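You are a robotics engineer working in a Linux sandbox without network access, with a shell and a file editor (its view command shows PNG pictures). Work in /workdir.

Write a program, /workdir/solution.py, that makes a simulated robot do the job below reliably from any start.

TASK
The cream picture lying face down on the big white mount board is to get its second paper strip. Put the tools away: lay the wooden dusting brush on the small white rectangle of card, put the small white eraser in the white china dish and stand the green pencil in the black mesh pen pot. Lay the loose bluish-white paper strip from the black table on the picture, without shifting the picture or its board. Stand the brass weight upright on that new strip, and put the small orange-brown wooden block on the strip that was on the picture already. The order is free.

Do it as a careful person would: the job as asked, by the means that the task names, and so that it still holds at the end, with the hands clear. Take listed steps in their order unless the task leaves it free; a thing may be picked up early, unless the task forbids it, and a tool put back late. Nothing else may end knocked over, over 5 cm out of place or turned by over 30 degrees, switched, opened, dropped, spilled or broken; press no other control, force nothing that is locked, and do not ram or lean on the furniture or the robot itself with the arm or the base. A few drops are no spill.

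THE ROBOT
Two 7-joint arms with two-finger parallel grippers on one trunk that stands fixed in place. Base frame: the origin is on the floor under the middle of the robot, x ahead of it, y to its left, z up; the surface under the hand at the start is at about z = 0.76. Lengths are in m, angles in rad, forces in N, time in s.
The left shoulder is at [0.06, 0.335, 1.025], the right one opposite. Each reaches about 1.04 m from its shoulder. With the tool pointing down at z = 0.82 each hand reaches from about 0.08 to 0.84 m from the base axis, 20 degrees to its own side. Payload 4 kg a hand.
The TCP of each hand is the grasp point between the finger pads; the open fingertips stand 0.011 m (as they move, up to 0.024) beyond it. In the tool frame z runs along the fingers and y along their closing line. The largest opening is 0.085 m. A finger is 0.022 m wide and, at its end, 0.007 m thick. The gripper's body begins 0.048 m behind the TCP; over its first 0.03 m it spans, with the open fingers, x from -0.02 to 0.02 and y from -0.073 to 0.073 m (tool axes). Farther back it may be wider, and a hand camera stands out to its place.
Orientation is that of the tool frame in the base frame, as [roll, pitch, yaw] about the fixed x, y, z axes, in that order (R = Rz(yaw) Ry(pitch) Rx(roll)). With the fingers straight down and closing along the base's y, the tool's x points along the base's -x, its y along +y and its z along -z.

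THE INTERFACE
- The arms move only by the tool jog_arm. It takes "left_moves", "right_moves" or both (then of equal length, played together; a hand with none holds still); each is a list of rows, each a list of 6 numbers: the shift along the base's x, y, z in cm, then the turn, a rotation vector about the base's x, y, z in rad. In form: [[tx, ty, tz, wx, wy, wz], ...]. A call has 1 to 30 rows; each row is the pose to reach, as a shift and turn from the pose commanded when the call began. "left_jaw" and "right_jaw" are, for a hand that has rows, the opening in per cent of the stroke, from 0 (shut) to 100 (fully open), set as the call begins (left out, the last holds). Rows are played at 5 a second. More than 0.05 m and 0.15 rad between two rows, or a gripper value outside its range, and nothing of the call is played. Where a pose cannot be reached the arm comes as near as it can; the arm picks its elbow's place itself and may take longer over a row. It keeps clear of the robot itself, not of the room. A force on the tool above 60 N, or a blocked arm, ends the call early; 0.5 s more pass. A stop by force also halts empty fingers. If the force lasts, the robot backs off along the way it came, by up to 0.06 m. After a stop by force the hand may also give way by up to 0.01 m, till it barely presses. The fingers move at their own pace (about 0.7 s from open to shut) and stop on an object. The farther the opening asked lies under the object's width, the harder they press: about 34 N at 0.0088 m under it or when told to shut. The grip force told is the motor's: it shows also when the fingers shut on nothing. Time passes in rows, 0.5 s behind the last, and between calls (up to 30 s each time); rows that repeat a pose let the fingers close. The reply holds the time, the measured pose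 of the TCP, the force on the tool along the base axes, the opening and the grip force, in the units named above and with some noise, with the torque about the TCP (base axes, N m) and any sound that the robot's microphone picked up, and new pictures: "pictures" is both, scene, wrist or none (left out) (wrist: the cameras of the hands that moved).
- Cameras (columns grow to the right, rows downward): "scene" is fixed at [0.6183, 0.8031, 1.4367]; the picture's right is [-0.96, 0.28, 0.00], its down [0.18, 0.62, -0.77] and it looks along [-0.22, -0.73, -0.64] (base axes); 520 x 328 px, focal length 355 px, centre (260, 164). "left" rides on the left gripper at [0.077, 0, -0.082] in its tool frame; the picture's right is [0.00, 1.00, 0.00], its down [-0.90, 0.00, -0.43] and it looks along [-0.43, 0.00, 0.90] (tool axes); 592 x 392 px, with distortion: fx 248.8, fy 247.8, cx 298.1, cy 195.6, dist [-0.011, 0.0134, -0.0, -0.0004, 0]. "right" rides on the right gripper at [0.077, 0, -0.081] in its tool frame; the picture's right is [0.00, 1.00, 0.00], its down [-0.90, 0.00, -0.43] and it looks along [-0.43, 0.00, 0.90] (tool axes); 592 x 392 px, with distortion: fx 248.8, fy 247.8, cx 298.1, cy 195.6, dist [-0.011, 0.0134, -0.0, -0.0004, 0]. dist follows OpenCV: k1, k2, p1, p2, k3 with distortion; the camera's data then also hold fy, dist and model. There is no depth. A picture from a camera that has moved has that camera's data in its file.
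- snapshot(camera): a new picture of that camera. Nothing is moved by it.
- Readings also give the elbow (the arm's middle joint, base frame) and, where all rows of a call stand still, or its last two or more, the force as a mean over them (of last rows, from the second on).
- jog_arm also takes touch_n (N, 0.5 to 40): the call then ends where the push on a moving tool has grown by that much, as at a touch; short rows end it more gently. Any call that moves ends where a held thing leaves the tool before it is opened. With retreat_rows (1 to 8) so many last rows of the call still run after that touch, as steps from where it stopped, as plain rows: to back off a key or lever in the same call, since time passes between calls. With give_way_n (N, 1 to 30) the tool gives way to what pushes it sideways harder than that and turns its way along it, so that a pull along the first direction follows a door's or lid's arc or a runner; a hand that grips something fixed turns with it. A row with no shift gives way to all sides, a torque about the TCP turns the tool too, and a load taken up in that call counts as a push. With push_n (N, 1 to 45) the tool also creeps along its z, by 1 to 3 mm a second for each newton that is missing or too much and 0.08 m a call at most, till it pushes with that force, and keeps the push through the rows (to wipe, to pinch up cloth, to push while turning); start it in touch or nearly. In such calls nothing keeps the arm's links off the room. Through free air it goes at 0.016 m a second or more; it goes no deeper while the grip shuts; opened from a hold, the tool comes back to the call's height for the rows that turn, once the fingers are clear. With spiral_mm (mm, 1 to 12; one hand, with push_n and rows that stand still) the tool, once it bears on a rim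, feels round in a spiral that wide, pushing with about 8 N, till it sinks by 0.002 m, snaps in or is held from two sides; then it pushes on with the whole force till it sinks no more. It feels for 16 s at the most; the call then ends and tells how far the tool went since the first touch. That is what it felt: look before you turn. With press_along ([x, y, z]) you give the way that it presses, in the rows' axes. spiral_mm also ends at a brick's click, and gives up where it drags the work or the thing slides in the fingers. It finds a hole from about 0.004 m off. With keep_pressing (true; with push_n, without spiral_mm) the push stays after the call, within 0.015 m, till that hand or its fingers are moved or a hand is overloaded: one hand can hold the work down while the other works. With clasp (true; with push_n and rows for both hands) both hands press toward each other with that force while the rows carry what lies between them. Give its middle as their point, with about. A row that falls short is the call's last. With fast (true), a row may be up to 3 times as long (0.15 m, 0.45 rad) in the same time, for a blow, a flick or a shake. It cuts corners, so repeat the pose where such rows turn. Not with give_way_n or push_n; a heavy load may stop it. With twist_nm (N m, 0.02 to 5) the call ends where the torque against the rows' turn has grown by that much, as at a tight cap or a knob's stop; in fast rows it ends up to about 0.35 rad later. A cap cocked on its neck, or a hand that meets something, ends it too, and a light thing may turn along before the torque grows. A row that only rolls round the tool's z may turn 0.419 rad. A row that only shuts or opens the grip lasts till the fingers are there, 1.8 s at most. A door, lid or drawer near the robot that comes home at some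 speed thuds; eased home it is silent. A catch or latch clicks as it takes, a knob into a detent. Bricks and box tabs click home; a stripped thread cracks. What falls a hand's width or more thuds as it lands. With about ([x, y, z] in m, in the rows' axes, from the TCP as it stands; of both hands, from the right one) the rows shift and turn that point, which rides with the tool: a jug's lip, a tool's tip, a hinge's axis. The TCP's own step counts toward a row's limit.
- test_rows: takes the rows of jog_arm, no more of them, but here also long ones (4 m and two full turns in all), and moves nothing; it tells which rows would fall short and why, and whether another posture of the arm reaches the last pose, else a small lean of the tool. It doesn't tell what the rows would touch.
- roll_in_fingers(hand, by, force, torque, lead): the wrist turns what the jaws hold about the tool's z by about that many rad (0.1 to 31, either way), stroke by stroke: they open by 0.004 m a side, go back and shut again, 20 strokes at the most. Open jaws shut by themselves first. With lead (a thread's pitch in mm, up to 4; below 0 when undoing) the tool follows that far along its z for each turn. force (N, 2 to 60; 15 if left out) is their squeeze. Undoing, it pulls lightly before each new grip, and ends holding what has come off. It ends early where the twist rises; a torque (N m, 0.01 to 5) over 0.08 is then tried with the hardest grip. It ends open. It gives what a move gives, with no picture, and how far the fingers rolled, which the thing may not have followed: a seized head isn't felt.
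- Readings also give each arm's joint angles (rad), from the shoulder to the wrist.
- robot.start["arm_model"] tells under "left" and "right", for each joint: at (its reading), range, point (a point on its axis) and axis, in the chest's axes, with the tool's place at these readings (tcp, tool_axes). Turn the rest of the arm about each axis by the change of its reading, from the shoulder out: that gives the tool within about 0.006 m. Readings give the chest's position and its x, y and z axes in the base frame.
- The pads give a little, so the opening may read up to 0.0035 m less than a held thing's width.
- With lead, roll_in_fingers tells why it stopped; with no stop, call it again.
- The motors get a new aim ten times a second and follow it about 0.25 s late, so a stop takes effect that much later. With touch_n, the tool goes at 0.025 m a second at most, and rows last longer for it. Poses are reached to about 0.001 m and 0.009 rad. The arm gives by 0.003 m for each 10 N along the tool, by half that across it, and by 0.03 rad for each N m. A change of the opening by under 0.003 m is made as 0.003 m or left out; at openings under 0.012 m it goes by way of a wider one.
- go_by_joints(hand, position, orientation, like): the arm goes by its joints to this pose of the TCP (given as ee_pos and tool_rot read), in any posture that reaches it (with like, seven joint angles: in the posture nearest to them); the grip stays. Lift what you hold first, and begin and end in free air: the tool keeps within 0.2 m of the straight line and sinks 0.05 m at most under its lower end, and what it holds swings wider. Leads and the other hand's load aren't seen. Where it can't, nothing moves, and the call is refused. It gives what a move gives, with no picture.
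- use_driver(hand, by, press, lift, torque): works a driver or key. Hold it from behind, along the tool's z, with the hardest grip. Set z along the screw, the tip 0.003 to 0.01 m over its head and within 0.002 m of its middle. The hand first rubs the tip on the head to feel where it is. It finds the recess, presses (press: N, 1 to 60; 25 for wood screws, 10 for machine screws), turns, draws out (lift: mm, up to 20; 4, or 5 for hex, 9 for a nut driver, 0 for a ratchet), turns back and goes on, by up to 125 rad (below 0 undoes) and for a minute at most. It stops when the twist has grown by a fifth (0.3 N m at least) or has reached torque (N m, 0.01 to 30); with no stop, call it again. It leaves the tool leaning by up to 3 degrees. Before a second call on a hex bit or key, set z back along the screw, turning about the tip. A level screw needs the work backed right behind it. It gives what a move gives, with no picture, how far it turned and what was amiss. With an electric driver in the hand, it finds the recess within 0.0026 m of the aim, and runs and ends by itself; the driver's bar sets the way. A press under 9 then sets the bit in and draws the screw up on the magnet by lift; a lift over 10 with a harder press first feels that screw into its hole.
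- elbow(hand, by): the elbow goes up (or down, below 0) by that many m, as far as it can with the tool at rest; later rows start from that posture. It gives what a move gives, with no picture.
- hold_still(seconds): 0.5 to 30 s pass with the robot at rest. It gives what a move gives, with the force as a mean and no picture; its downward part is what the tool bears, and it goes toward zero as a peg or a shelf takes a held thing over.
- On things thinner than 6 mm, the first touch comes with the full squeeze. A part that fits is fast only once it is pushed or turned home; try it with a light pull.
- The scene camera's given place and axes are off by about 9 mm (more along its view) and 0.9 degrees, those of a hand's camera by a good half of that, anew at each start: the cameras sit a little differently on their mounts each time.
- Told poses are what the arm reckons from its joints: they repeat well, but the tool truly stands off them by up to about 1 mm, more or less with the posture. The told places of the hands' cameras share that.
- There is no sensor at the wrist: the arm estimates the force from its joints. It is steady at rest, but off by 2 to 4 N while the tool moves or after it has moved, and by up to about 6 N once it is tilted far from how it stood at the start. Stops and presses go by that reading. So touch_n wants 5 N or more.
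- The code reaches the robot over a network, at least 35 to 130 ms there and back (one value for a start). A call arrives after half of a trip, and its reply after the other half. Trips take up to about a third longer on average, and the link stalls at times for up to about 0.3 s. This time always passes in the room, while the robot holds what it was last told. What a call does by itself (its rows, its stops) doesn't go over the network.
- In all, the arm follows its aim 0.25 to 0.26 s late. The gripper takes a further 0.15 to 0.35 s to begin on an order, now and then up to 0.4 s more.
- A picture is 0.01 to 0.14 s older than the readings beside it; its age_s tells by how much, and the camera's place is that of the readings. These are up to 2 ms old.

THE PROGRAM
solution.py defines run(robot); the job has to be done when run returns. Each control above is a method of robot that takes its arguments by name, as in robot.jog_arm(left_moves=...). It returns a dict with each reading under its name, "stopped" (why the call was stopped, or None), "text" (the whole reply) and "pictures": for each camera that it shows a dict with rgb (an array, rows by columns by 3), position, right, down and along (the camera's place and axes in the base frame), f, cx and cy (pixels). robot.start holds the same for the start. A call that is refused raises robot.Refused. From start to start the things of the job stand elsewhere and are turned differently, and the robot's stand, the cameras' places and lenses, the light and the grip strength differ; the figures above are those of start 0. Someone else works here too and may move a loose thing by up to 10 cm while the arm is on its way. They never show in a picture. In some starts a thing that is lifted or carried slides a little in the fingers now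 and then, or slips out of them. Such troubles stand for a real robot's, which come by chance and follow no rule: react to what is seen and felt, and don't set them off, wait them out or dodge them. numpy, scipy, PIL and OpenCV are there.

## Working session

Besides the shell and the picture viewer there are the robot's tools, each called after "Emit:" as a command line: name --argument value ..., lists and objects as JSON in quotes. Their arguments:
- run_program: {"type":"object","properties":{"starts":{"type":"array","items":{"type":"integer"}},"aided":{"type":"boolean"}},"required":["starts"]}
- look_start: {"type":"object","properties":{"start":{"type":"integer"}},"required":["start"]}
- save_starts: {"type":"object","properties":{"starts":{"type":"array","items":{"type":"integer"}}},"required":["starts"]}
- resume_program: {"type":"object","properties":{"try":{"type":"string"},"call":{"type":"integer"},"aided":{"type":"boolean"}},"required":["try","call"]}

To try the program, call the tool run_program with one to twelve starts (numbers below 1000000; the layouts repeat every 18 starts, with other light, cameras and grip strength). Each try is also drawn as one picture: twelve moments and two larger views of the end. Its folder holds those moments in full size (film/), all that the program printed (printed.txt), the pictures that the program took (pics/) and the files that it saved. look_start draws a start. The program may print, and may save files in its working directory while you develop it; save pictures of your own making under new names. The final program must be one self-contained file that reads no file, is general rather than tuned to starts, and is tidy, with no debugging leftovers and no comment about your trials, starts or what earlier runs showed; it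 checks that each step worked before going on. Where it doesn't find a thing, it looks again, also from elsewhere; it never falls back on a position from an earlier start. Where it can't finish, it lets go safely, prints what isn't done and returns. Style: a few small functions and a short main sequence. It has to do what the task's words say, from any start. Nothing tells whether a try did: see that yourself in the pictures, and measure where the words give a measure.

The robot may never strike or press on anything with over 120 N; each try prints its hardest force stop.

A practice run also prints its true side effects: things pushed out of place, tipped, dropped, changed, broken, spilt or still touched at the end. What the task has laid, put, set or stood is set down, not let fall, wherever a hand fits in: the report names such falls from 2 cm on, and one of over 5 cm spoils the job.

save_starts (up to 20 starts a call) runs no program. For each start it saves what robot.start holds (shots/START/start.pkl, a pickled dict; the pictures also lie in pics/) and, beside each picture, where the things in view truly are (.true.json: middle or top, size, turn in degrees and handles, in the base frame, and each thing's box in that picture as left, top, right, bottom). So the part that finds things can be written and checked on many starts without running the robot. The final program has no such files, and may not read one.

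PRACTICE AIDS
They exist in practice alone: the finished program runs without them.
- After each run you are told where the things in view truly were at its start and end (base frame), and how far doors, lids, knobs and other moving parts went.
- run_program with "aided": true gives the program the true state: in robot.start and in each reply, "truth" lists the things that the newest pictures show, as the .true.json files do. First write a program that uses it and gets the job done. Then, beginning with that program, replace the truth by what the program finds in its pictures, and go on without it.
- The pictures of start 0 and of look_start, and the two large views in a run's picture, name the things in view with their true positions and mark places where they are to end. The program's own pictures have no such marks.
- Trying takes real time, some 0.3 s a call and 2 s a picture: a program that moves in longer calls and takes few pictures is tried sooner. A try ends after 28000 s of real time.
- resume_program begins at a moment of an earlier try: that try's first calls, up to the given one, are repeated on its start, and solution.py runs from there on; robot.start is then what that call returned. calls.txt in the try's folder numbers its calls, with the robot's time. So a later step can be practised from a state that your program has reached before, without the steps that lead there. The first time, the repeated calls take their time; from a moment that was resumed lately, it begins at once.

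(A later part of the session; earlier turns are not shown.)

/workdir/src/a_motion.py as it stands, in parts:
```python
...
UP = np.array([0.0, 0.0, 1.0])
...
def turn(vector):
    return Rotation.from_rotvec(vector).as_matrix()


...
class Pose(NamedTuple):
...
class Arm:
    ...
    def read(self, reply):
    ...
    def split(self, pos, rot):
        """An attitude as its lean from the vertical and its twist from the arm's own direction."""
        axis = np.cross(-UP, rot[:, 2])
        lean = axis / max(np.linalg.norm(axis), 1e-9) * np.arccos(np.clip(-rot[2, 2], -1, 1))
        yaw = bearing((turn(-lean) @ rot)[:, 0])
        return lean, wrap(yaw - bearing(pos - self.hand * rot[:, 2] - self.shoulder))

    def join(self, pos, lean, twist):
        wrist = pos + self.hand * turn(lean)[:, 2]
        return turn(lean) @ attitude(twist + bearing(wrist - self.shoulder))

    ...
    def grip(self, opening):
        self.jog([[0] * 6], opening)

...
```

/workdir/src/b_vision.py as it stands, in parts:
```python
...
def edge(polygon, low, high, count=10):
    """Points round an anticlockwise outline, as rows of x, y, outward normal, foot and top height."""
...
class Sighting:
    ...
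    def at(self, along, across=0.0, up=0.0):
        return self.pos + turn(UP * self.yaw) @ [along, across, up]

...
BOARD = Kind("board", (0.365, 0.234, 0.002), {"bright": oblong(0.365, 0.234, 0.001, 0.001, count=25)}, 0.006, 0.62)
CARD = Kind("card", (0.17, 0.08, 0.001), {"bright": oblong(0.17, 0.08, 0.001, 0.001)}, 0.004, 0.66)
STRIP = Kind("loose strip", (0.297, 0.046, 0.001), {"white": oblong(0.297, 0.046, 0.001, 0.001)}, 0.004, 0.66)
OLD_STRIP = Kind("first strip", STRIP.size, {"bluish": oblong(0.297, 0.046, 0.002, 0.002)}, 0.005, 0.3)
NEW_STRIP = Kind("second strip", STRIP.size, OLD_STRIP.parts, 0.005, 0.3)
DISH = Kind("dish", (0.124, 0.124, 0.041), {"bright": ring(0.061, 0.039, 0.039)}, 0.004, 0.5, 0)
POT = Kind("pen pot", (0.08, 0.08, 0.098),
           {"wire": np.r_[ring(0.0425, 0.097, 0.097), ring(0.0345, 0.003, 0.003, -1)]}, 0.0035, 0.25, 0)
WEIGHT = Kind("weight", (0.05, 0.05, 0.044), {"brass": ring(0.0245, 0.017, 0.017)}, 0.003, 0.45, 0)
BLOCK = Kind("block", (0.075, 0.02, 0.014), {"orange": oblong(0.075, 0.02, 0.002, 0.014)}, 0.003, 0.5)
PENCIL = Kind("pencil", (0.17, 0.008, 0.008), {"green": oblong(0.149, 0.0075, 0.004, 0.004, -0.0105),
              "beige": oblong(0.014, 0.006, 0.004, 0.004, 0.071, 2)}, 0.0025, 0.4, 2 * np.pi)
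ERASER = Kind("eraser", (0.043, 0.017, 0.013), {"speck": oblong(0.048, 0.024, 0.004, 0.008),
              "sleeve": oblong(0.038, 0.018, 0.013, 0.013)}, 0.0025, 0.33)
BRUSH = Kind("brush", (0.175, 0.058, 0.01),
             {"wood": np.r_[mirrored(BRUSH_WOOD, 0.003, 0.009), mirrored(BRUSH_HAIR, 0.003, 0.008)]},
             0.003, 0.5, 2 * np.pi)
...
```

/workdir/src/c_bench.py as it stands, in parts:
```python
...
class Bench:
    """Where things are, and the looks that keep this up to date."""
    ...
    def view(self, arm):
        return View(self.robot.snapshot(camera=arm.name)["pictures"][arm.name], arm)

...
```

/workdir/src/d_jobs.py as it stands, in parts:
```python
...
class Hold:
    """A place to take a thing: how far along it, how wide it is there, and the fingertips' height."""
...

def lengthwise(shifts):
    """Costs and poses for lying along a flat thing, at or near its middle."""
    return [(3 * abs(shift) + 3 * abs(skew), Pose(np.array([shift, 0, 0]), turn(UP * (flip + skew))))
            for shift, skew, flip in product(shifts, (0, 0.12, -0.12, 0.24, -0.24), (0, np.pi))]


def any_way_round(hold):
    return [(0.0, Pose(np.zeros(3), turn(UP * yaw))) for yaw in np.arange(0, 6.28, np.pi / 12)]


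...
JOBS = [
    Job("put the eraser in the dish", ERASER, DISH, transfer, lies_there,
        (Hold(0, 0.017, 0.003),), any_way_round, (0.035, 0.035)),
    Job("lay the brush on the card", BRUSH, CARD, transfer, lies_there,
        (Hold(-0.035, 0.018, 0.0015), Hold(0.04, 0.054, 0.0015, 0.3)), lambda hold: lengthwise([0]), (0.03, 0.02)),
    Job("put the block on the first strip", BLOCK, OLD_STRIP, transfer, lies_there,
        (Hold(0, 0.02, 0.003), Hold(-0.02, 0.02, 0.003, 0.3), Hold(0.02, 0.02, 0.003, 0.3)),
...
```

```bash
cd /workdir; python3 - <<'E'
s=open('src/d_jobs.py').read()
a=s.index('def lengthwise'); b=s.index('def any_way_round')
s=s[:a]+'''def lengthwise(shifts, rolls=(0,)):
    """Costs and poses for lying along a flat thing near its middle; a rolled thing comes down on one edge."""
    return [(3 * (abs(shift) + abs(skew) + abs(roll)),
             Pose(np.array([shift, 0, 0.029 * abs(roll)]), turn(UP * (flip + skew)) @ turn([roll, 0, 0])))
            for shift, roll, skew, flip in product(shifts, rolls, (0, 0.12, -0.12), (0, np.pi))]


'''+s[b:]
s=s.replace("lambda hold: lengthwise([0]), (0.03, 0.02))","\n        lambda hold: lengthwise([0], np.arange(-4, 5) * 0.1), (0.03, 0.02))")
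s=s.replace("Hold(0.04, 0.054, 0.0015, 0.3)), \n","Hold(0.04, 0.054, 0.0015, 0.5)),\n")
open('src/d_jobs.py','w').write(s)
E
cat > src/x_dev.py <<'E'


import pickle, time, traceback, builtins
DEV = dict(jobs=None)
LOG = []
TRUTH = {}
VIEWS = []
NAMES = {BOARD: 'white mount board', CARD: 'mount board offcut', STRIP: 'paper strip', NEW_STRIP: 'paper strip', OLD_STRIP: "picture's paper strip", DISH: 'white china dish', POT: 'pen pot', WEIGHT: 'brass paper weight', BLOCK: 'pine offcut', PENCIL: 'green pencil', ERASER: 'eraser', BRUSH: 'flat dusting brush'}
NOW = [0.0, 0]
def log(*a):
    LOG.append('%6.1f #%d ' % tuple(NOW) + ' '.join(str(x) for x in a))
def print(*a):
    log('PRINT', *a); builtins.print('%.0f' % NOW[0], *a)
def note_truth(r):
    for t in r.get('truth') or []:
        o = TRUTH.get(t['name'])
        if o and np.linalg.norm(np.subtract(o['centre'], t['centre'])) > 0.0015:
            log('   truth', t['name'], o['centre'], '->', t['centre'], 'yaw', o.get('yaw'), t.get('yaw'), 'tilt', t.get('tilt'), t.get('top_z'))
        if not o or np.linalg.norm(np.subtract(o['centre'], t['centre'])) > 0.0015: TRUTH[t['name']] = t
        LAST[t['name']] = t
LAST = {}
class Logged:
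    def __init__(s, robot): s.robot = robot; s.start = robot.start; s.Refused = robot.Refused; note_truth(robot.start)
    def __getattr__(s, name):
        def call(**k):
            NOW[1] += 1
            try: r = getattr(s.robot, name)(**k)
            except s.robot.Refused as e:
                log('REFUSED', name, str(e)[:300]); raise
            NOW[0] = r.get('time', NOW[0])
            if name != 'snapshot':
                h = k.get('hand') or ('left' if 'left_moves' in k else 'right')
                log(name, h[0], len(k.get(h + '_moves', [])), {a: (round(b, 1) if isinstance(b, float) else b) for a, b in k.items() if a in ('touch_n', 'push_n', h + '_jaw')},
                    np.round(r[h + '_ee_pos'], 4).tolist(), 'w%.4f' % r[h + '_gripper_width'], 'F', np.round(r[h + '_ft_force']).astype(int).tolist(), 'q', np.round(r[h + '_joint angles'], 1).tolist(), (r['stopped'] or '')[:90],
                    *[l[:160] for l in r['text'].split('\n') if 'sound' in l or 'short' in l or 'heard' in l])
            note_truth(r)
            return r
        return call
def mark(bench, arm, tag):
    bench.robot.snapshot(camera='scene'); bench.view(arm)
    t = LAST.get('paper strip'); log('MARK', tag, t and (t['corners'], t['top_z'], t['lies_open']))
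def _err(kind, s):
    t = LAST.get(NAMES[kind])
    if not t: return ''
    d = (s.pos - t['centre'])[:2] * 1000
    return 'err %.1f %.1f' % tuple(d)
_view, _locate, _spot, _choose, _run = Bench.view, Bench.locate, Bench.spot, choose, run
def view_(s, arm):
    v = _view(s, arm); VIEWS.append(dict(call=NOW[1], hand=arm.name, pic=v.picture, pos=arm.pos, rot=arm.rot, opening=arm.opening, load=arm.load, mount=arm.mount, at={k.name: (p.pos, p.yaw) for k, p in s.at.items()}, truth=dict(LAST)))
    return v
def locate_(s, view, kind, *a):
    m = _locate(s, view, kind, *a); p = s.at[kind]
    log('  locate', kind.name, None if m is None else 'moved %.4f score %.2f' % (m, p.score), np.round(p.pos[:2], 4).tolist(), 'yaw %.0f' % np.degrees(p.yaw), _err(kind, p)); return m
def spot_(s, views, kind):
    ok = _spot(s, views, kind); p = s.at.get(kind)
    log('  spot', kind.name, ok, *(('score %.2f' % p.score, np.round(p.pos[:2], 4).tolist(), _err(kind, p)) if ok else ())); return ok
def choose_(bench, job):
    p = _choose(bench, job); log('PLAN', job.thing.name, p.arm.name, 'cost %.2f' % p.cost, p.hold, 'pitch %.2f' % np.arctan2(p.grip.rot[2, 0], -p.grip.rot[2, 2])); return p
Bench.view, Bench.locate, Bench.spot, choose = view_, locate_, spot_, choose_
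def run(robot):
    if DEV['jobs']: JOBS[:] = [JOBS[i] for i in DEV['jobs']]
    try: _run(Logged(robot))
    except Exception: print(traceback.format_exc())
    finally:
        open('log.txt', 'w').write('\n'.join(LOG) + '\n'); pickle.dump(VIEWS, open('views.pkl', 'wb'))
E
cat > mk.sh <<'E'
cd /workdir; cat src/a_motion.py src/b_vision.py src/c_bench.py src/d_jobs.py > solution.py
[ "$1" = final ] || { cat src/x_dev.py >> solution.py; [ -n "$1" ] && echo "DEV.update($1)" >> solution.py; }
python3 -c "import ast;ast.parse(open('/workdir/solution.py').read())"; wc -l solution.py
E
bash mk.sh; python3 tp.py 5 8 11 14 16 17 | cut -d'|' -f2
```

```text
1018 solution.py
 bru l c0.8 h0 p0.00/0.00 tw0.0/-1.8 g165 
 bru l c1.1 h0 p0.00/0.00 tw0.2/-1.4 g111 
 bru l c1.3 h0 p0.00/0.00 tw0.3/1.1 g119 
 bru l c0.8 h0 p0.00/0.00 tw-0.3/-1.3 g110 
 bru l c1.2 h0 p0.13/0.13 tw0.2/-0.6 g124 
 bru l c1.0 h0 p0.26/0.26 tw-0.1/0.5 g156 
```

Emit:
run_program --starts '[0,8]' --aided true

```text
start 0: the program ran to its end; ended at 278 s after 137 calls; force stops 0; side effects: none; picture: runs/009_start0/film.png
truly, at the start (base frame, m): flat dusting brush middle [0.308, 0.27, 0.765], turned 0.0 degrees; mount board offcut middle [0.755, 0.253, 0.761], turned 163.0 degrees; eraser middle [0.357, 0.175, 0.767], turned -4.0 degrees; white china dish middle [0.441, -0.295, 0.781], turned -168.0 degrees; green pencil middle [0.613, 0.406, 0.764], turned -11.0 degrees; pen pot middle [0.686, 0.048, 0.809], turned 148.0 degrees; paper strip middle [0.33, -0.18, 0.76], its own corners [[0.302, -0.032, 0.76], [0.312, -0.329, 0.76], [0.358, -0.328, 0.761], [0.348, -0.031, 0.761]], 100% lying open; watercolour picture middle [0.375, 0.22, 0.761], its own corners [[0.287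, 0.359, 0.762], [0.298, 0.076, 0.762], [0.462, 0.082, 0.762], [0.451, 0.365, 0.762]], 100% lying open; brass paper weight middle [0.583, 0.036, 0.782], turned -160.0 degrees; pine offcut middle [0.645, -0.033, 0.767], turned -1.0 degrees; picture's paper strip middle [0.432, 0.23, 0.762], its own corners [[0.403, 0.378, 0.763], [0.415, 0.081, 0.763], [0.462, 0.083, 0.762], [0.449, 0.38, 0.762]], 100% lying open; white mount board middle [0.376, 0.218, 0.761], turned -88.0 degrees; near turn button middle [0.54, -0.283, 0.792], turned to 0.0 degrees (shut 0.0, open 90.0); left turn button middle [0.653, -0.081, 0.792], turned to 0.0 degrees (shut 0.0, open 90.0); filler sheet middle [0.665, -0.271, 0.785], its own corners [[0.57, -0.116, 0.785], [0.57, -0.426, 0.785], [0.76, -0.426, 0.785], [0.76, -0.116, 0.785]], 100% lying open; white window mat middle [0.665, -0.271, 0.784], turned -90.0 degrees
truly, at the end (base frame, m): flat dusting brush middle [0.756, 0.253, 0.766], turned 73.0 degrees; mount board offcut middle [0.755, 0.253, 0.761], turned 163.0 degrees; eraser middle [0.442, -0.295, 0.771], turned 0.0 degrees; white china dish middle [0.441, -0.295, 0.781], turned -168.0 degrees; green pencil middle [0.694, 0.034, 0.835], turned -60.0 degrees; pen pot middle [0.686, 0.048, 0.809], turned 148.0 degrees; paper strip middle [0.356, 0.215, 0.761], its own corners [[0.339, 0.364, 0.762], [0.327, 0.068, 0.763], [0.373, 0.066, 0.763], [0.385, 0.362, 0.762]], 100% lying open; watercolour picture middle [0.379, 0.221, 0.761], its own corners [[0.292, 0.359, 0.762], [0.302, 0.076, 0.762], [0.466, 0.082, 0.762], [0.456, 0.365, 0.762]], 100% lying open; brass paper weight middle [0.358, 0.215, 0.783], turned 22.0 degrees; pine offcut middle [0.432, 0.227, 0.768], turned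 -88.0 degrees; picture's paper strip middle [0.437, 0.23, 0.762], its own corners [[0.408, 0.378, 0.763], [0.419, 0.081, 0.762], [0.465, 0.083, 0.763], [0.455, 0.38, 0.762]], 100% lying open; opened tape roll middle [0.421, 0.564, 0.775], turned -90.0 degrees; bone folder middle [0.325, -0.7, 0.763], turned 78.0 degrees; aluminium ruler middle [0.572, 0.483, 0.764], turned -88.0 degrees; brown backing board middle [0.6, -0.705, 0.761], turned 1.0 degrees; right turn button middle [0.677, -0.461, 0.792], turned to 0.0 degrees (shut 0.0, open 90.0)
truly, parts that move: near turn button turns from 0 (shut) to 90 (open) degrees: 0 at the start, 0 to 0 on the way, 0 at the end; left turn button turns from 0 (shut) to 90 (open) degrees: 0 at the start, 0 to 0 on the way, 0 at the end; right turn button turns from 0 (shut) to 90 (open) degrees: 0 at the start, 0 to 0 on the way, 0 at the end; far turn button turns from 0 (shut) to 90 (open) degrees: 0 at the start, 0 to 0 on the way, 0 at the end
274 share 0.9999841
278 All done.

start 8: the program ran to its end; ended at 261 s after 135 calls; force stops 0; side effects: none; picture: runs/009_start8/film.png
truly, at the start (base frame, m): flat dusting brush middle [0.408, 0.27, 0.765], turned 0.0 degrees; mount board offcut middle [0.873, 0.267, 0.761], turned -174.0 degrees; eraser middle [0.453, 0.168, 0.767], turned 5.0 degrees; white china dish middle [0.534, -0.204, 0.781], turned -85.0 degrees; green pencil middle [0.78, 0.384, 0.764], turned -176.0 degrees; pen pot middle [0.844, 0.068, 0.809], turned -56.0 degrees; paper strip middle [0.43, -0.18, 0.76], its own corners [[0.402, -0.032, 0.76], [0.412, -0.329, 0.76], [0.458, -0.328, 0.761], [0.448, -0.031, 0.761]], 100% lying open; watercolour picture middle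 [0.475, 0.22, 0.761], its own corners [[0.387, 0.359, 0.762], [0.398, 0.076, 0.762], [0.562, 0.082, 0.762], [0.551, 0.365, 0.762]], 100% lying open; brass paper weight middle [0.638, 0.085, 0.782], turned 79.0 degrees; pine offcut middle [0.637, 0.199, 0.767], turned -37.0 degrees; picture's paper strip middle [0.532, 0.23, 0.762], its own corners [[0.503, 0.378, 0.763], [0.515, 0.081, 0.763], [0.562, 0.083, 0.762], [0.549, 0.38, 0.762]], 100% lying open; white mount board middle [0.476, 0.218, 0.761], turned -88.0 degrees; third length of tape middle [0.514, 0.542, 0.775], its own corners [[0.5, 0.551, 0.761], [0.53, 0.54, 0.761], [0.531, 0.541, 0.79], [0.5, 0.55, 0.79]], 18% lying open; fourth length of tape middle [0.499, 0.568, 0.775], its own corners [[0.506, 0.584, 0.761], [0.499, 0.552, 0.761], [0.5, 0.551, 0.79], [0.507, 0.584, 0.79]], 19% lying open; second length of tape middle [0.542, 0.554, 0.775], its own corners [[0.531, 0.54, 0.761], [0.545, 0.573, 0.761], [0.546, 0.569, 0.79], [0.532, 0.541, 0.79]], 19% lying open; opened tape roll middle [0.521, 0.564, 0.775], turned -90.0 degrees
truly, at the end (base frame, m): flat dusting brush middle [0.873, 0.265, 0.766], turned -85.0 degrees; mount board offcut middle [0.873, 0.267, 0.761], turned -174.0 degrees; eraser middle [0.537, -0.203, 0.771], turned 15.0 degrees; white china dish middle [0.534, -0.204, 0.781], turned -85.0 degrees; green pencil middle [0.844, 0.051, 0.836], turned -81.0 degrees; pen pot middle [0.844, 0.068, 0.809], turned -56.0 degrees; paper strip middle [0.455, 0.214, 0.761], its own corners [[0.429, 0.362, 0.762], [0.436, 0.065, 0.763], [0.482, 0.066, 0.763], [0.475, 0.363, 0.762]], 100% lying open; watercolour picture middle [0.475, 0.22, 0.761], its own corners [[0.388, 0.359, 0.762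], [0.399, 0.076, 0.762], [0.562, 0.082, 0.762], [0.552, 0.365, 0.762]], 100% lying open; brass paper weight middle [0.459, 0.214, 0.783], turned 124.0 degrees; pine offcut middle [0.532, 0.228, 0.768], turned -88.0 degrees; picture's paper strip middle [0.532, 0.23, 0.762], its own corners [[0.503, 0.378, 0.763], [0.516, 0.081, 0.763], [0.562, 0.083, 0.762], [0.549, 0.38, 0.762]], 100% lying open; opened tape roll middle [0.521, 0.564, 0.775], turned -90.0 degrees; second length of tape middle [0.542, 0.554, 0.775], its own corners [[0.531, 0.54, 0.761], [0.545, 0.573, 0.761], [0.546, 0.569, 0.79], [0.532, 0.541, 0.79]], 19% lying open; bone folder middle [0.425, -0.7, 0.763], turned 78.0 degrees; aluminium ruler middle [0.672, 0.483, 0.764], turned -88.0 degrees; brown backing board middle [0.7, -0.705, 0.761], turned 1.0 degrees
truly, parts that move: near turn button turns from 0 (shut) to 90 (open) degrees: 0 at the start, 0 to 0 on the way, 0 at the end; left turn button turns from 0 (shut) to 90 (open) degrees: 0 at the start, 0 to 0 on the way, 0 at the end; far turn button turns from 0 (shut) to 90 (open) degrees: 0 at the start, 0 to 0 on the way, 0 at the end
258 share 0.99999535
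261 All done.
```

```bash
cd /workdir; wc -l src/*; cut -c1-230 runs/009_start0/log.txt | sed -n 1,150p
```

```text
  195 src/a_motion.py
  285 src/b_vision.py
  156 src/c_bench.py
  317 src/d_jobs.py
   41 src/x_collect.py
   65 src/x_dev.py
 1059 total
   8.8 #1 go_by_joints l 0 {} [0.3995, 0.5862, 1.0246] w0.0853 F [-1, -1, 1] q [-0.6, 0.3, 0.0, 1.6, -0.0, 1.3, 0.1] 
  17.9 #2 go_by_joints r 0 {} [0.4846, -0.2187, 1.0587] w0.0853 F [2, 1, 0] q [0.3, 0.1, 0.0, 1.7, 0.1, 1.0, -0.4] 
  19.9 #4 go_by_joints r 0 {} [0.6855, -0.22, 1.0525] w0.0853 F [0, -1, -2] q [0.2, 0.5, 0.0, 1.3, 0.1, 0.9, -0.3] 
  22.9 #6 go_by_joints r 0 {} [0.4009, -0.5852, 1.0253] w0.0853 F [3, -1, -2] q [-0.6, 0.3, 0.0, 1.6, -0.0, 1.3, 0.0] 
  25.5 #7 go_by_joints l 0 {} [0.5011, 0.2973, 1.0593] w0.0853 F [0, -1, -1] q [0.1, 0.1, -0.0, 1.7, 0.0, 1.0, -0.1] 
  27.4 #9 go_by_joints l 0 {} [0.6856, 0.3, 1.0527] w0.0853 F [-1, 0, 0] q [0.0, 0.5, -0.0, 1.3, 0.0, 0.9, -0.1] 
  27.4 #10   spot board True score 0.89 [0.3815, 0.2262] err 5.5 8.2
  30.3 #11 go_by_joints l 0 {} [0.3994, 0.5856, 1.0253] w0.0853 F [0, -1, 0] q [-0.6, 0.3, 0.0, 1.6, -0.0, 1.3, 0.1] 
  35.4 #12 go_by_joints r 0 {} [0.3613, 0.1915, 1.0241] w0.0853 F [2, -2, 0] q [1.0, 0.6, -0.0, 1.1, 0.0, 1.2, -0.0] 
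  40.5 #14 go_by_joints r 0 {} [0.4004, -0.585, 1.0251] w0.0853 F [3, -2, 0] q [-0.6, 0.3, 0.0, 1.6, -0.0, 1.3, 0.1] 
  46.2 #15 go_by_joints l 0 {} [0.3839, 0.2694, 0.9646] w0.0853 F [-1, -1, -1] q [-0.0, 0.2, -0.0, 2.0, -0.2, 1.0, 1.8] 
  46.2 #16   spot card True score 0.87 [0.7558, 0.2525] err 0.8 -0.5
  46.2 #16   spot loose strip True score 0.93 [0.3292, -0.1816] err -0.8 -1.6
  46.2 #16   spot first strip True score 0.75 [0.4318, 0.2298] err -0.2 -0.2
  46.2 #16   spot dish True score 0.84 [0.44, -0.2969] err -1.0 -1.9
  46.2 #16   spot pen pot True score 0.47 [0.6868, 0.0471] err 0.8 -0.9
  46.2 #16   spot weight True score 0.74 [0.5829, 0.0353] err -0.1 -0.7
  46.2 #16   spot block True score 0.83 [0.6456, -0.0331] err 0.6 -0.1
  46.2 #16   spot pencil True score 0.62 [0.6156, 0.4052] err 2.6 -0.8
  46.2 #16   spot brush True score 0.86 [0.3066, 0.2692] err -1.4 -0.8
  46.2 #16   spot eraser True score 0.55 [0.3551, 0.174] err -1.9 -1.0
  46.2 #16 PLAN eraser right cost 0.73 Hold(along=0, width=0.017, tips=0.003, cost=0.0) pitch 0.00
  61.4 #17 go_by_joints l 0 {} [0.3997, 0.5857, 1.0245] w0.0853 F [0, -1, 0] q [-0.6, 0.3, 0.0, 1.6, -0.0, 1.3, 0.1] 
  66.4 #18 go_by_joints r 0 {} [0.3548, 0.1738, 0.9422] w0.0853 F [1, -1, 0] q [1.0, 0.7, -0.0, 1.1, 0.0, 1.3, -1.1] 
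  66.4 #19   locate eraser moved 0.0013 score 0.45 [0.3555, 0.1745] yaw -2 err -1.5 -0.5
  68.2 #20 jog_arm r 5 {'right_jaw': 58.8} [0.3561, 0.1748, 0.8498] w0.0504 F [1, 0, 0] q [1.0, 0.8, -0.0, 1.2, -0.0, 1.1, -1.1] 
  68.2 #21   locate eraser moved 0.0024 score 0.46 [0.3566, 0.1744] yaw -6 err -0.4 -0.6
  69.7 #22 jog_arm r 1 {'right_jaw': 43.5} [0.3561, 0.174, 0.8396] w0.0372 F [2, 0, 1] q [1.0, 0.8, 0.0, 1.3, -0.0, 1.1, -1.1] 
  72.5 #23 jog_arm r 11 {'touch_n': 8} [0.3567, 0.1741, 0.7887] w0.0372 F [2, 1, 0] q [1.0, 0.9, 0.0, 1.3, -0.0, 0.9, -1.1] 
  73.6 #24 jog_arm r 1 {'right_jaw': 0.0} [0.3567, 0.1742, 0.7889] w0.0161 F [2, 1, 0] q [1.0, 0.9, 0.0, 1.3, -0.0, 0.9, -1.1] 
  79.8 #25 jog_arm r 28 {} [0.44, -0.2962, 0.8415] w0.0161 F [3, 1, 1] q [0.0, 0.5, -0.1, 2.0, 0.0, 0.7, -0.1] 
  79.8 #25    truth eraser [0.357, 0.175, 0.767] -> [0.44, -0.296, 0.819] yaw -4.0 0.0 tilt 1 None
  79.8 #26   locate dish moved 0.0026 score 0.49 [0.4421, -0.2953] yaw 0 err 1.1 -0.3
  80.7 #27 jog_arm r 1 {} [0.4423, -0.296, 0.8412] w0.0161 F [2, 0, -1] q [0.1, 0.5, -0.1, 2.0, 0.0, 0.7, -0.1] 
  80.7 #27    truth eraser [0.44, -0.296, 0.819] -> [0.442, -0.296, 0.819] yaw 0.0 0.0 tilt 1 None
  83.1 #28 jog_arm r 9 {'touch_n': 7} [0.4424, -0.2944, 0.7987] w0.0161 F [2, 1, -1] q [0.1, 0.6, -0.0, 2.0, 0.0, 0.5, -0.1] 
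  83.1 #28    truth eraser [0.442, -0.296, 0.819] -> [0.442, -0.294, 0.777] yaw 0.0 0.0 tilt 0 None
  85.3 #29 jog_arm r 13 {'touch_n': 5} [0.4424, -0.2946, 0.7937] w0.0161 F [3, 0, -1] q [0.1, 0.6, -0.0, 2.1, 0.1, 0.5, -0.1] stopped in row 8 (right hand): the force on the tool changed by as much as was asked; the 
  85.3 #29    truth eraser [0.442, -0.294, 0.777] -> [0.442, -0.295, 0.771] yaw 0.0 0.0 tilt 0 None
  86.4 #30 jog_arm r 1 {'right_jaw': 36.5} [0.4424, -0.2946, 0.7937] w0.0307 F [3, 0, -2] q [0.1, 0.6, -0.0, 2.1, 0.1, 0.5, -0.1] 
  87.5 #31 jog_arm r 3 {} [0.4415, -0.2951, 0.8235] w0.0307 F [3, 1, -2] q [0.0, 0.5, -0.1, 2.0, 0.0, 0.6, -0.1] 
  88.9 #32 jog_arm r 3 {} [0.4415, -0.2954, 0.9427] w0.0307 F [2, -1, -2] q [0.0, 0.3, -0.1, 1.9, 0.0, 1.0, -0.1] 
  90.0 #33 go_by_joints r 0 {} [0.4404, -0.2957, 0.9692] w0.0307 F [3, -2, 0] q [0.1, 0.3, -0.0, 1.8, 0.0, 1.1, 0.0] 
  91.5 #34 jog_arm r 1 {'right_jaw': 100.0} [0.4405, -0.2956, 0.9691] w0.0853 F [3, -2, 0] q [0.1, 0.3, -0.0, 1.8, 0.0, 1.1, 0.0] 
  91.5 #35   locate dish moved 0.0016 score 0.77 [0.4406, -0.2956] yaw 0 err -0.4 -0.6
  91.5 #35   locate eraser None [0.4415, -0.2951] yaw -6 err -0.5 -0.1
  92.5 #36 go_by_joints r 0 {} [0.4399, -0.2953, 0.9689] w0.0853 F [4, -2, 0] q [0.1, 0.3, -0.0, 1.8, 0.0, 1.1, 0.0] 
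  92.5 #37   locate eraser None [0.4415, -0.2951] yaw -6 err -0.5 -0.1
  95.9 #38 go_by_joints r 0 {} [0.4487, -0.2841, 1.0277] w0.0853 F [2, -1, 0] q [0.1, 0.2, -0.0, 1.7, 0.0, 1.2, 0.9] 
  95.9 #39   locate eraser moved 0.0073 score 0.33 [0.4385, -0.2971] yaw 3 err -3.5 -2.1
  95.9 #39 PLAN brush left cost 0.42 Hold(along=-0.035, width=0.018, tips=0.0015, cost=0.0) pitch -0.13
  99.4 #40 go_by_joints r 0 {} [0.401, -0.5851, 1.0247] w0.0853 F [2, 2, 0] q [-0.6, 0.3, 0.0, 1.6, -0.0, 1.3, 0.1] 
 102.4 #41 go_by_joints l 0 {} [0.3089, 0.2599, 0.9438] w0.0853 F [0, 0, -1] q [0.2, 0.1, -0.0, 2.1, -0.0, 1.0, -0.2] 
 102.4 #42   locate brush moved 0.0012 score 0.83 [0.3074, 0.2695] yaw -0 err -0.6 -0.5
 104.3 #43 jog_arm l 6 {'left_jaw': 58.8} [0.2752, 0.27, 0.8483] w0.0504 F [0, 0, 0] q [0.2, 0.3, -0.0, 2.4, -0.0, 0.6, -0.2] 
 104.3 #44   locate brush moved 0.0007 score 0.76 [0.3068, 0.2693] yaw -0 err -1.2 -0.7
 105.8 #45 jog_arm l 1 {'left_jaw': 44.7} [0.2739, 0.2693, 0.8395] w0.0385 F [0, 0, 0] q [0.2, 0.3, -0.0, 2.4, -0.0, 0.6, -0.2] 
 108.5 #46 jog_arm l 11 {'touch_n': 8} [0.2749, 0.2691, 0.7888] w0.0385 F [-1, 0, 0] q [0.2, 0.5, -0.0, 2.4, -0.0, 0.4, -0.2] 
 109.8 #47 jog_arm l 1 {'left_jaw': 0.0} [0.2749, 0.2691, 0.789] w0.0213 F [-1, 0, 1] q [0.2, 0.5, -0.0, 2.4, -0.0, 0.4, -0.2] 
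 115.7 #48 jog_arm l 26 {} [0.7463, 0.2221, 0.818] w0.0208 F [0, 1, 0] q [0.2, 1.2, 0.3, 0.5, -0.4, 1.5, -1.3] 
 115.7 #48    truth flat dusting brush [0.308, 0.27, 0.765] -> [0.756, 0.253, 0.791] yaw 0.0 73.0 tilt 4 None
 115.7 #49   locate card None [0.7558, 0.2525] yaw 73 err 0.8 -0.5
 117.4 #50 jog_arm l 5 {'touch_n': 7} [0.7469, 0.2218, 0.7963] w0.0208 F [0, 0, 1] q [0.2, 1.2, 0.3, 0.6, -0.4, 1.4, -1.3] 
 117.4 #50    truth flat dusting brush [0.756, 0.253, 0.791] -> [0.756, 0.253, 0.77] yaw 73.0 73.0 tilt 4 None
 119.6 #51 jog_arm l 14 {'touch_n': 5} [0.7462, 0.2215, 0.7903] w0.0208 F [-1, -1, 0] q [0.2, 1.2, 0.3, 0.6, -0.4, 1.4, -1.2] stopped in row 8 (left hand): the force on the tool changed by as much as was asked; the c
 119.6 #51    truth flat dusting brush [0.756, 0.253, 0.77] -> [0.756, 0.253, 0.766] yaw 73.0 73.0 tilt 1 None
 120.7 #52 jog_arm l 1 {'left_jaw': 37.6} [0.7461, 0.2216, 0.7902] w0.0320 F [0, 0, 0] q [0.2, 1.2, 0.3, 0.6, -0.4, 1.4, -1.2] 
 121.9 #53 jog_arm l 3 {} [0.746, 0.2215, 0.8201] w0.0320 F [-2, 0, -2] q [0.2, 1.2, 0.3, 0.6, -0.4, 1.4, -1.3] 
 123.2 #54 jog_arm l 4 {} [0.7364, 0.2233, 0.9438] w0.0320 F [0, 0, 1] q [0.1, 1.1, 0.3, 0.3, -0.4, 1.8, -1.3] 
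 127.9 #55 go_by_joints l 0 {} [0.7127, 0.2578, 0.9652] w0.0320 F [0, 0, 0] q [0.1, 0.8, 0.0, 1.0, -0.0, 1.2, 0.0] 
 129.3 #56 jog_arm l 1 {'left_jaw': 100.0} [0.713, 0.2579, 0.9642] w0.0853 F [-1, 0, -1] q [0.1, 0.8, 0.0, 1.0, -0.0, 1.2, 0.0] 
 129.3 #57   locate card moved 0.0011 score 0.81 [0.7551, 0.252] yaw 73 err 0.1 -1.0
 129.3 #57   locate brush moved 0.1505 score 0.84 [0.7565, 0.2526] yaw 73 err 0.5 -0.4
 129.3 #57 PLAN block left cost 2.02 Hold(along=0, width=0.02, tips=0.003, cost=0.0) pitch 0.39
 132.8 #58 go_by_joints l 0 {} [0.6379, -0.0334, 0.9445] w0.0853 F [1, 1, 0] q [0.7, 0.8, 0.0, 1.1, 0.3, 1.0, -0.8] 
 132.8 #59   locate block moved 0.0017 score 0.84 [0.6452, -0.0341] yaw -1 err 0.2 -1.1
 134.4 #60 jog_arm l 5 {'left_jaw': 58.8} [0.6372, -0.0337, 0.8493] w0.0504 F [0, 0, 1] q [0.7, 0.9, 0.0, 1.3, 0.3, 0.7, -0.9] 
 134.4 #61   locate block moved 0.0009 score 0.88 [0.6451, -0.0334] yaw -0 err 0.1 -0.4
 135.8 #62 jog_arm l 1 {'left_jaw': 47.1} [0.6376, -0.0338, 0.8403] w0.0403 F [0, -2, 1] q [0.7, 0.9, 0.0, 1.3, 0.3, 0.7, -0.9] 
 138.6 #63 jog_arm l 11 {'touch_n': 8} [0.6379, -0.0331, 0.7888] w0.0403 F [0, -1, 0] q [0.7, 0.9, 0.0, 1.3, 0.4, 0.6, -0.9] 
 139.9 #64 jog_arm l 1 {'left_jaw': 0.0} [0.6378, -0.033, 0.7888] w0.0200 F [0, -1, 0] q [0.7, 0.9, 0.0, 1.3, 0.4, 0.6, -0.9] 
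 145.3 #65 jog_arm l 24 {} [0.4307, 0.2374, 0.8225] w0.0200 F [0, 0, 0] q [-0.7, 0.8, -1.0, 2.1, 0.5, 0.5, 1.0] 
 145.3 #65    truth pine offcut [0.645, -0.033, 0.767] -> [0.431, 0.23, 0.796] yaw -1.0 -88.0 tilt 0 None
 145.3 #66   locate first strip moved 0.0023 score 0.20 [0.4316, 0.2282] yaw 92 err -0.4 -1.8
 147.1 #67 jog_arm l 5 {'touch_n': 7} [0.4313, 0.2362, 0.7988] w0.0200 F [0, 1, -1] q [-0.7, 0.8, -0.9, 2.1, 0.5, 0.5, 1.0] 
 147.1 #67    truth pine offcut [0.431, 0.23, 0.796] -> [0.431, 0.229, 0.773] yaw -88.0 -88.0 tilt 0 None
 148.8 #68 jog_arm l 13 {'touch_n': 5} [0.4319, 0.2356, 0.7937] w0.0200 F [-1, 0, 1] q [-0.7, 0.8, -0.9, 2.1, 0.5, 0.5, 1.0] stopped in row 6 (left hand): the force on the tool changed by as much as was asked; the c
 148.8 #68    truth watercolour picture [0.375, 0.22, 0.761] -> [0.379, 0.221, 0.761] yaw None None tilt None 0.765
 148.8 #68    truth pine offcut [0.431, 0.229, 0.773] -> [0.432, 0.228, 0.767] yaw -88.0 -88.0 tilt 0 None
 148.8 #68    truth picture's paper strip [0.432, 0.23, 0.762] -> [0.437, 0.23, 0.762] yaw None None tilt None 0.765
 150.0 #69 jog_arm l 1 {'left_jaw': 40.0} [0.4319, 0.2355, 0.7936] w0.0335 F [0, 0, 0] q [-0.7, 0.8, -0.9, 2.1, 0.5, 0.5, 1.0] 
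 151.1 #70 jog_arm l 3 {} [0.4312, 0.2363, 0.8233] w0.0341 F [-1, 0, -1] q [-0.7, 0.8, -1.0, 2.1, 0.5, 0.6, 1.0] 
 152.5 #71 jog_arm l 4 {} [0.4314, 0.2363, 0.9447] w0.0341 F [0, -1, -1] q [-0.9, 0.6, -1.3, 1.9, 0.3, 0.9, 1.1] 
 156.4 #72 go_by_joints l 0 {} [0.4292, 0.2283, 0.969] w0.0341 F [0, 0, -1] q [0.3, 0.3, -0.0, 1.8, 0.0, 1.1, 0.0] 
 157.9 #73 jog_arm l 1 {'left_jaw': 100.0} [0.4293, 0.2283, 0.9691] w0.0853 F [0, 0, -1] q [0.3, 0.3, -0.0, 1.8, 0.0, 1.1, 0.0] 
 157.9 #74   locate first strip moved 0.0059 score 0.72 [0.4371, 0.2297] yaw 92 err 0.1 -0.3
 157.9 #74   locate block moved 0.0685 score 0.83 [0.4318, 0.227] yaw -88 err -0.2 -1.0
 162.0 #75 go_by_joints l 0 {} [0.3255, -0.073, 0.9419] w0.0853 F [1, 0, -2] q [1.0, 0.5, -0.0, 1.5, 0.0, 1.1, -1.0] 
 162.0 #76   locate loose strip moved 0.0017 score 0.86 [0.3304, -0.1803] yaw 92 err 0.4 -0.3
 163.9 #77 jog_arm l 6 {'left_jaw': 100.0} [0.3268, -0.0716, 0.8319] w0.0853 F [-2, -1, 0] q [1.0, 0.7, -0.0, 1.7, 0.0, 0.8, -1.0] 
 163.9 #78   locate loose strip moved 0.0005 score 0.51 [0.3301, -0.1805] yaw 92 err 0.1 -0.5
 164.9 #79 jog_arm l 1 {'left_jaw': 100.0} [0.3262, -0.0723, 0.821] w0.0853 F [-1, 2, 0] q [1.0, 0.7, -0.0, 1.7, 0.0, 0.8, -1.0] 
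 167.2 #80 jog_arm l 9 {'touch_n': 8} [0.3267, -0.0721, 0.7789] w0.0853 F [0, 0, 0] q [1.0, 0.7, -0.0, 1.7, 0.0, 0.7, -1.0] 
 169.3 #81 jog_arm l 7 {'touch_n': 5} [0.3274, -0.0729, 0.7712] w0.0853 F [0, 0, 1] q [1.0, 0.8, -0.0, 1.7, 0.0, 0.6, -1.0] stopped in row 7 (left hand): the force on the tool changed by as much as was asked; the c
 170.2 #82 jog_arm l 2 {'push_n': 8} [0.3274, -0.0732, 0.771] w0.0855 F [0, -1, 6] q [1.0, 0.8, -0.0, 1.7, 0.0, 0.6, -1.0] 
 172.6 #83 jog_arm l 6 {'push_n': 8, 'left_jaw': 64.7} [0.3282, -0.0745, 0.7801] w0.0559 F [0, -1, 8] q [1.0, 0.7, -0.0, 1.7, 0.0, 0.7, -1.0] 
 172.6 #83    truth paper strip [0.33, -0.18, 0.76] -> [0.33, -0.172, 0.765] yaw None None tilt None 0.788
 174.3 #84 jog_arm l 6 {} [0.3253, -0.0705, 0.7951] w0.0551 F [0, -1, -1] q [1.0, 0.7, -0.0, 1.7, 0.0, 0.7, -1.0] 
 174.3 #84    truth paper strip [0.33, -0.172, 0.765] -> [0.328, -0.166, 0.77] yaw None None tilt None 0.803
 174.3 #86 MARK lifted ([[0.357, -0.308, 0.761], [0.346, -0.041, 0.775], [0.3, -0.043, 0.776], [0.31, -0.31, 0.76]], 0.803, 0.97)
 177.2 #87 jog_arm l 11 {} [0.3724, 0.0497, 0.8029] w0.0551 F [0, 0, 0] q [0.7, 0.6, -0.0, 1.9, 0.0, 0.6, -0.8] 
 177.2 #87    truth paper strip [0.328, -0.166, 0.77] -> [0.367, -0.044, 0.772] yaw None None tilt None 0.812
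 177.2 #89 MARK joined ([[0.393, 0.081, 0.779], [0.347, 0.077, 0.785], [0.334, -0.184, 0.761], [0.38, -0.188, 0.761]], 0.812, 0.97)
 182.5 #90 jog_arm l 23 {} [0.3615, 0.3222, 0.8023] w0.0551 F [0, 0, 0] q [-0.0, 0.5, -0.1, 2.3, 0.1, 0.4, -0.2] 
 182.5 #90    truth paper strip [0.367, -0.044, 0.772] -> [0.357, 0.228, 0.773] yaw None None tilt None 0.811
 182.5 #92 MARK end ([[0.382, 0.352, 0.779], [0.336, 0.349, 0.784], [0.326, 0.086, 0.762], [0.373, 0.084, 0.763]], 0.811, 0.96)
 184.0 #93 jog_arm l 4 {} [0.3606, 0.3203, 0.7888] w0.0551 F [0, 0, -1] q [-0.0, 0.5, -0.1, 2.3, 0.1, 0.3, -0.2] 
 184.0 #93    truth paper strip [0.357, 0.228, 0.773] -> [0.357, 0.224, 0.768] yaw None None tilt None 0.798
 185.4 #94 jog_arm l 1 {'left_jaw': 100.0} [0.3612, 0.3202, 0.7893] w0.0853 F [0, 1, 0] q [-0.0, 0.5, -0.1, 2.3, 0.1, 0.3, -0.2] 
 185.4 #94    truth paper strip [0.357, 0.224, 0.768] -> [0.356, 0.215, 0.761] yaw None None tilt None 0.763
 186.9 #95 jog_arm l 5 {} [0.3619, 0.321, 0.8319] w0.0853 F [0, -2, -1] q [-0.1, 0.4, -0.1, 2.3, 0.1, 0.5, -0.1] 
 188.1 #96 jog_arm l 3 {} [0.3611, 0.3211, 0.9425] w0.0853 F [0, -2, 0] q [-0.1, 0.1, -0.1, 2.1, 0.0, 0.9, -0.1] 
 190.0 #97 go_by_joints l 0 {} [0.3788, 0.2166, 0.9883] w0.0853 F [-1, 0, 0] q [0.3, 0.1, -0.0, 1.9, 0.0, 1.1, 0.0] 
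 190.0 #98   locate second strip moved 0.0157 score 0.70 [0.3567, 0.2145] yaw 90 err 0.7 -0.5
 190.0 #98 PLAN weight left cost 0.86 Hold(along=0, width=0.05, tips=0.003, cost=0.0) pitch 0.00
 199.1 #99 go_by_joints l 0 {} [0.5825, 0.0353, 0.9419] w0.0853 F [0, -1, 0] q [0.5, 0.8, -0.0, 1.0, 0.0, 1.3, 2.6] 
 199.1 #100   locate weight moved 0.0009 score 0.71 [0.5823, 0.036] yaw 0 err -0.7 0.0
 200.8 #101 jog_arm l 5 {'left_jaw': 82.4} [0.5829, 0.0362, 0.8444] w0.0705 F [-1, 0, 0] q [0.5, 0.9, -0.0, 1.2, 0.0, 1.1, 2.6] 
 200.8 #102   locate weight moved 0.0010 score 0.59 [0.583, 0.0354] yaw 0 err 0.0 -0.6
 201.7 #103 jog_arm l 1 {'left_jaw': 82.4} [0.5824, 0.0357, 0.8341] w0.0705 F [0, -1, 0] q [0.5, 0.9, -0.0, 1.2, 0.0, 1.1, 2.6] 
 204.2 #104 jog_arm l 10 {'touch_n': 8} [0.584, 0.0352, 0.7845] w0.0705 F [0, -1, 0] q [0.5, 0.9, -0.0, 1.2, 0.0, 1.0, 2.6] 
 206.1 #105 jog_arm l 1 {'left_jaw': 0.0} [0.5839, 0.0355, 0.7845] w0.0499 F [0, 1, 1] q [0.5, 0.9, -0.0, 1.2, 0.0, 1.0, 2.6] 
 210.9 #106 jog_arm l 21 {} [0.4023, 0.177, 0.8163] w0.0499 F [0, 0, -4] q [0.9, 0.6, 0.7, 2.1, -0.6, 0.7, 0.8] 
 210.9 #106    truth brass paper weight [0.583, 0.036, 0.782] -> [0.403, 0.177, 0.814] yaw -160.0 -18.0 tilt 0 None
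 212.4 #107 jog_arm l 5 {} [0.3563, 0.2151, 0.8164] w0.0499 F [-1, -1, -4] q [1.0, 0.5, 0.8, 2.3, -0.7, 0.6, 0.4] 
 212.4 #107    truth brass paper weight [0.403, 0.177, 0.814] -> [0.357, 0.215, 0.814] yaw -18.0 20.0 tilt 1 None
 212.4 #108   locate second strip moved 0.0013 score 0.29 [0.3569, 0.2153] yaw 90 err 0.9 0.3
 214.2 #109 jog_arm l 5 {'touch_n': 7} [0.3573, 0.2155, 0.7929] w0.0499 F [0, -1, -4] q [0.9, 0.6, 0.7, 2.3, -0.8, 0.6, 0.5] 
 214.2 #109    truth brass paper weight [0.357, 0.215, 0.814] -> [0.358, 0.215, 0.79] yaw 20.0 20.0 tilt 0 None
 216.5 #110 jog_arm l 13 {'touch_n': 5} [0.3576, 0.2151, 0.7851] w0.0499 F [-1, 0, -4] q [0.9, 0.6, 0.7, 2.3, -0.8, 0.5, 0.5] stopped in row 9 (left hand): the force on the tool changed by as much as was asked; the c
 216.5 #110    truth brass paper weight [0.358, 0.215, 0.79] -> [0.359, 0.215, 0.783] yaw 20.0 20.0 tilt 0 None
 217.6 #111 jog_arm l 1 {'left_jaw': 75.3} [0.3576, 0.2151, 0.7851] w0.0645 F [-2, 0, 0] q [0.9, 0.6, 0.7, 2.3, -0.8, 0.5, 0.5] 
 218.8 #112 jog_arm l 3 {} [0.357, 0.2153, 0.8154] w0.0645 F [0, -1, -1] q [1.0, 0.5, 0.8, 2.3, -0.7, 0.6, 0.4] 
 220.1 #113 jog_arm l 4 {} [0.3566, 0.215, 0.9419] w0.0645 F [-1, -1, -1] q [1.3, 0.3, 1.1, 2.1, -0.3, 1.0, -0.0] 
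 223.8 #114 go_by_joints l 0 {} [0.3545, 0.2154, 0.9693] w0.0645 F [-1, 0, 0] q [0.4, 0.1, 0.0, 2.0, -0.0, 1.0, 0.0] 
 224.9 #115 jog_arm l 1 {'left_jaw': 100.0} [0.3545, 0.2156, 0.9693] w0.0853 F [-1, 0, 0] q [0.4, 0.1, 0.0, 2.0, -0.0, 1.0, 0.0] 
 224.9 #116   locate second strip None [0.3569, 0.2153] yaw 90 err 0.9 0.3
 224.9 #116   locate weight moved 0.0024 score 0.78 [0.359, 0.2139] yaw 0 err 1.0 -1.1
 224.9 #116 PLAN pencil left cost 0.79 Hold(along=0.05, width=0.0075, tips=0.0005, cost=0.0) pitch 0.00
 228.5 #117 go_by_joints l 0 {} [0.6646, 0.3968, 0.9419] w0.0853 F [-1, -2, -1] q [-0.1, 0.8, 0.0, 1.0, -0.0, 1.4, 0.3] 
```

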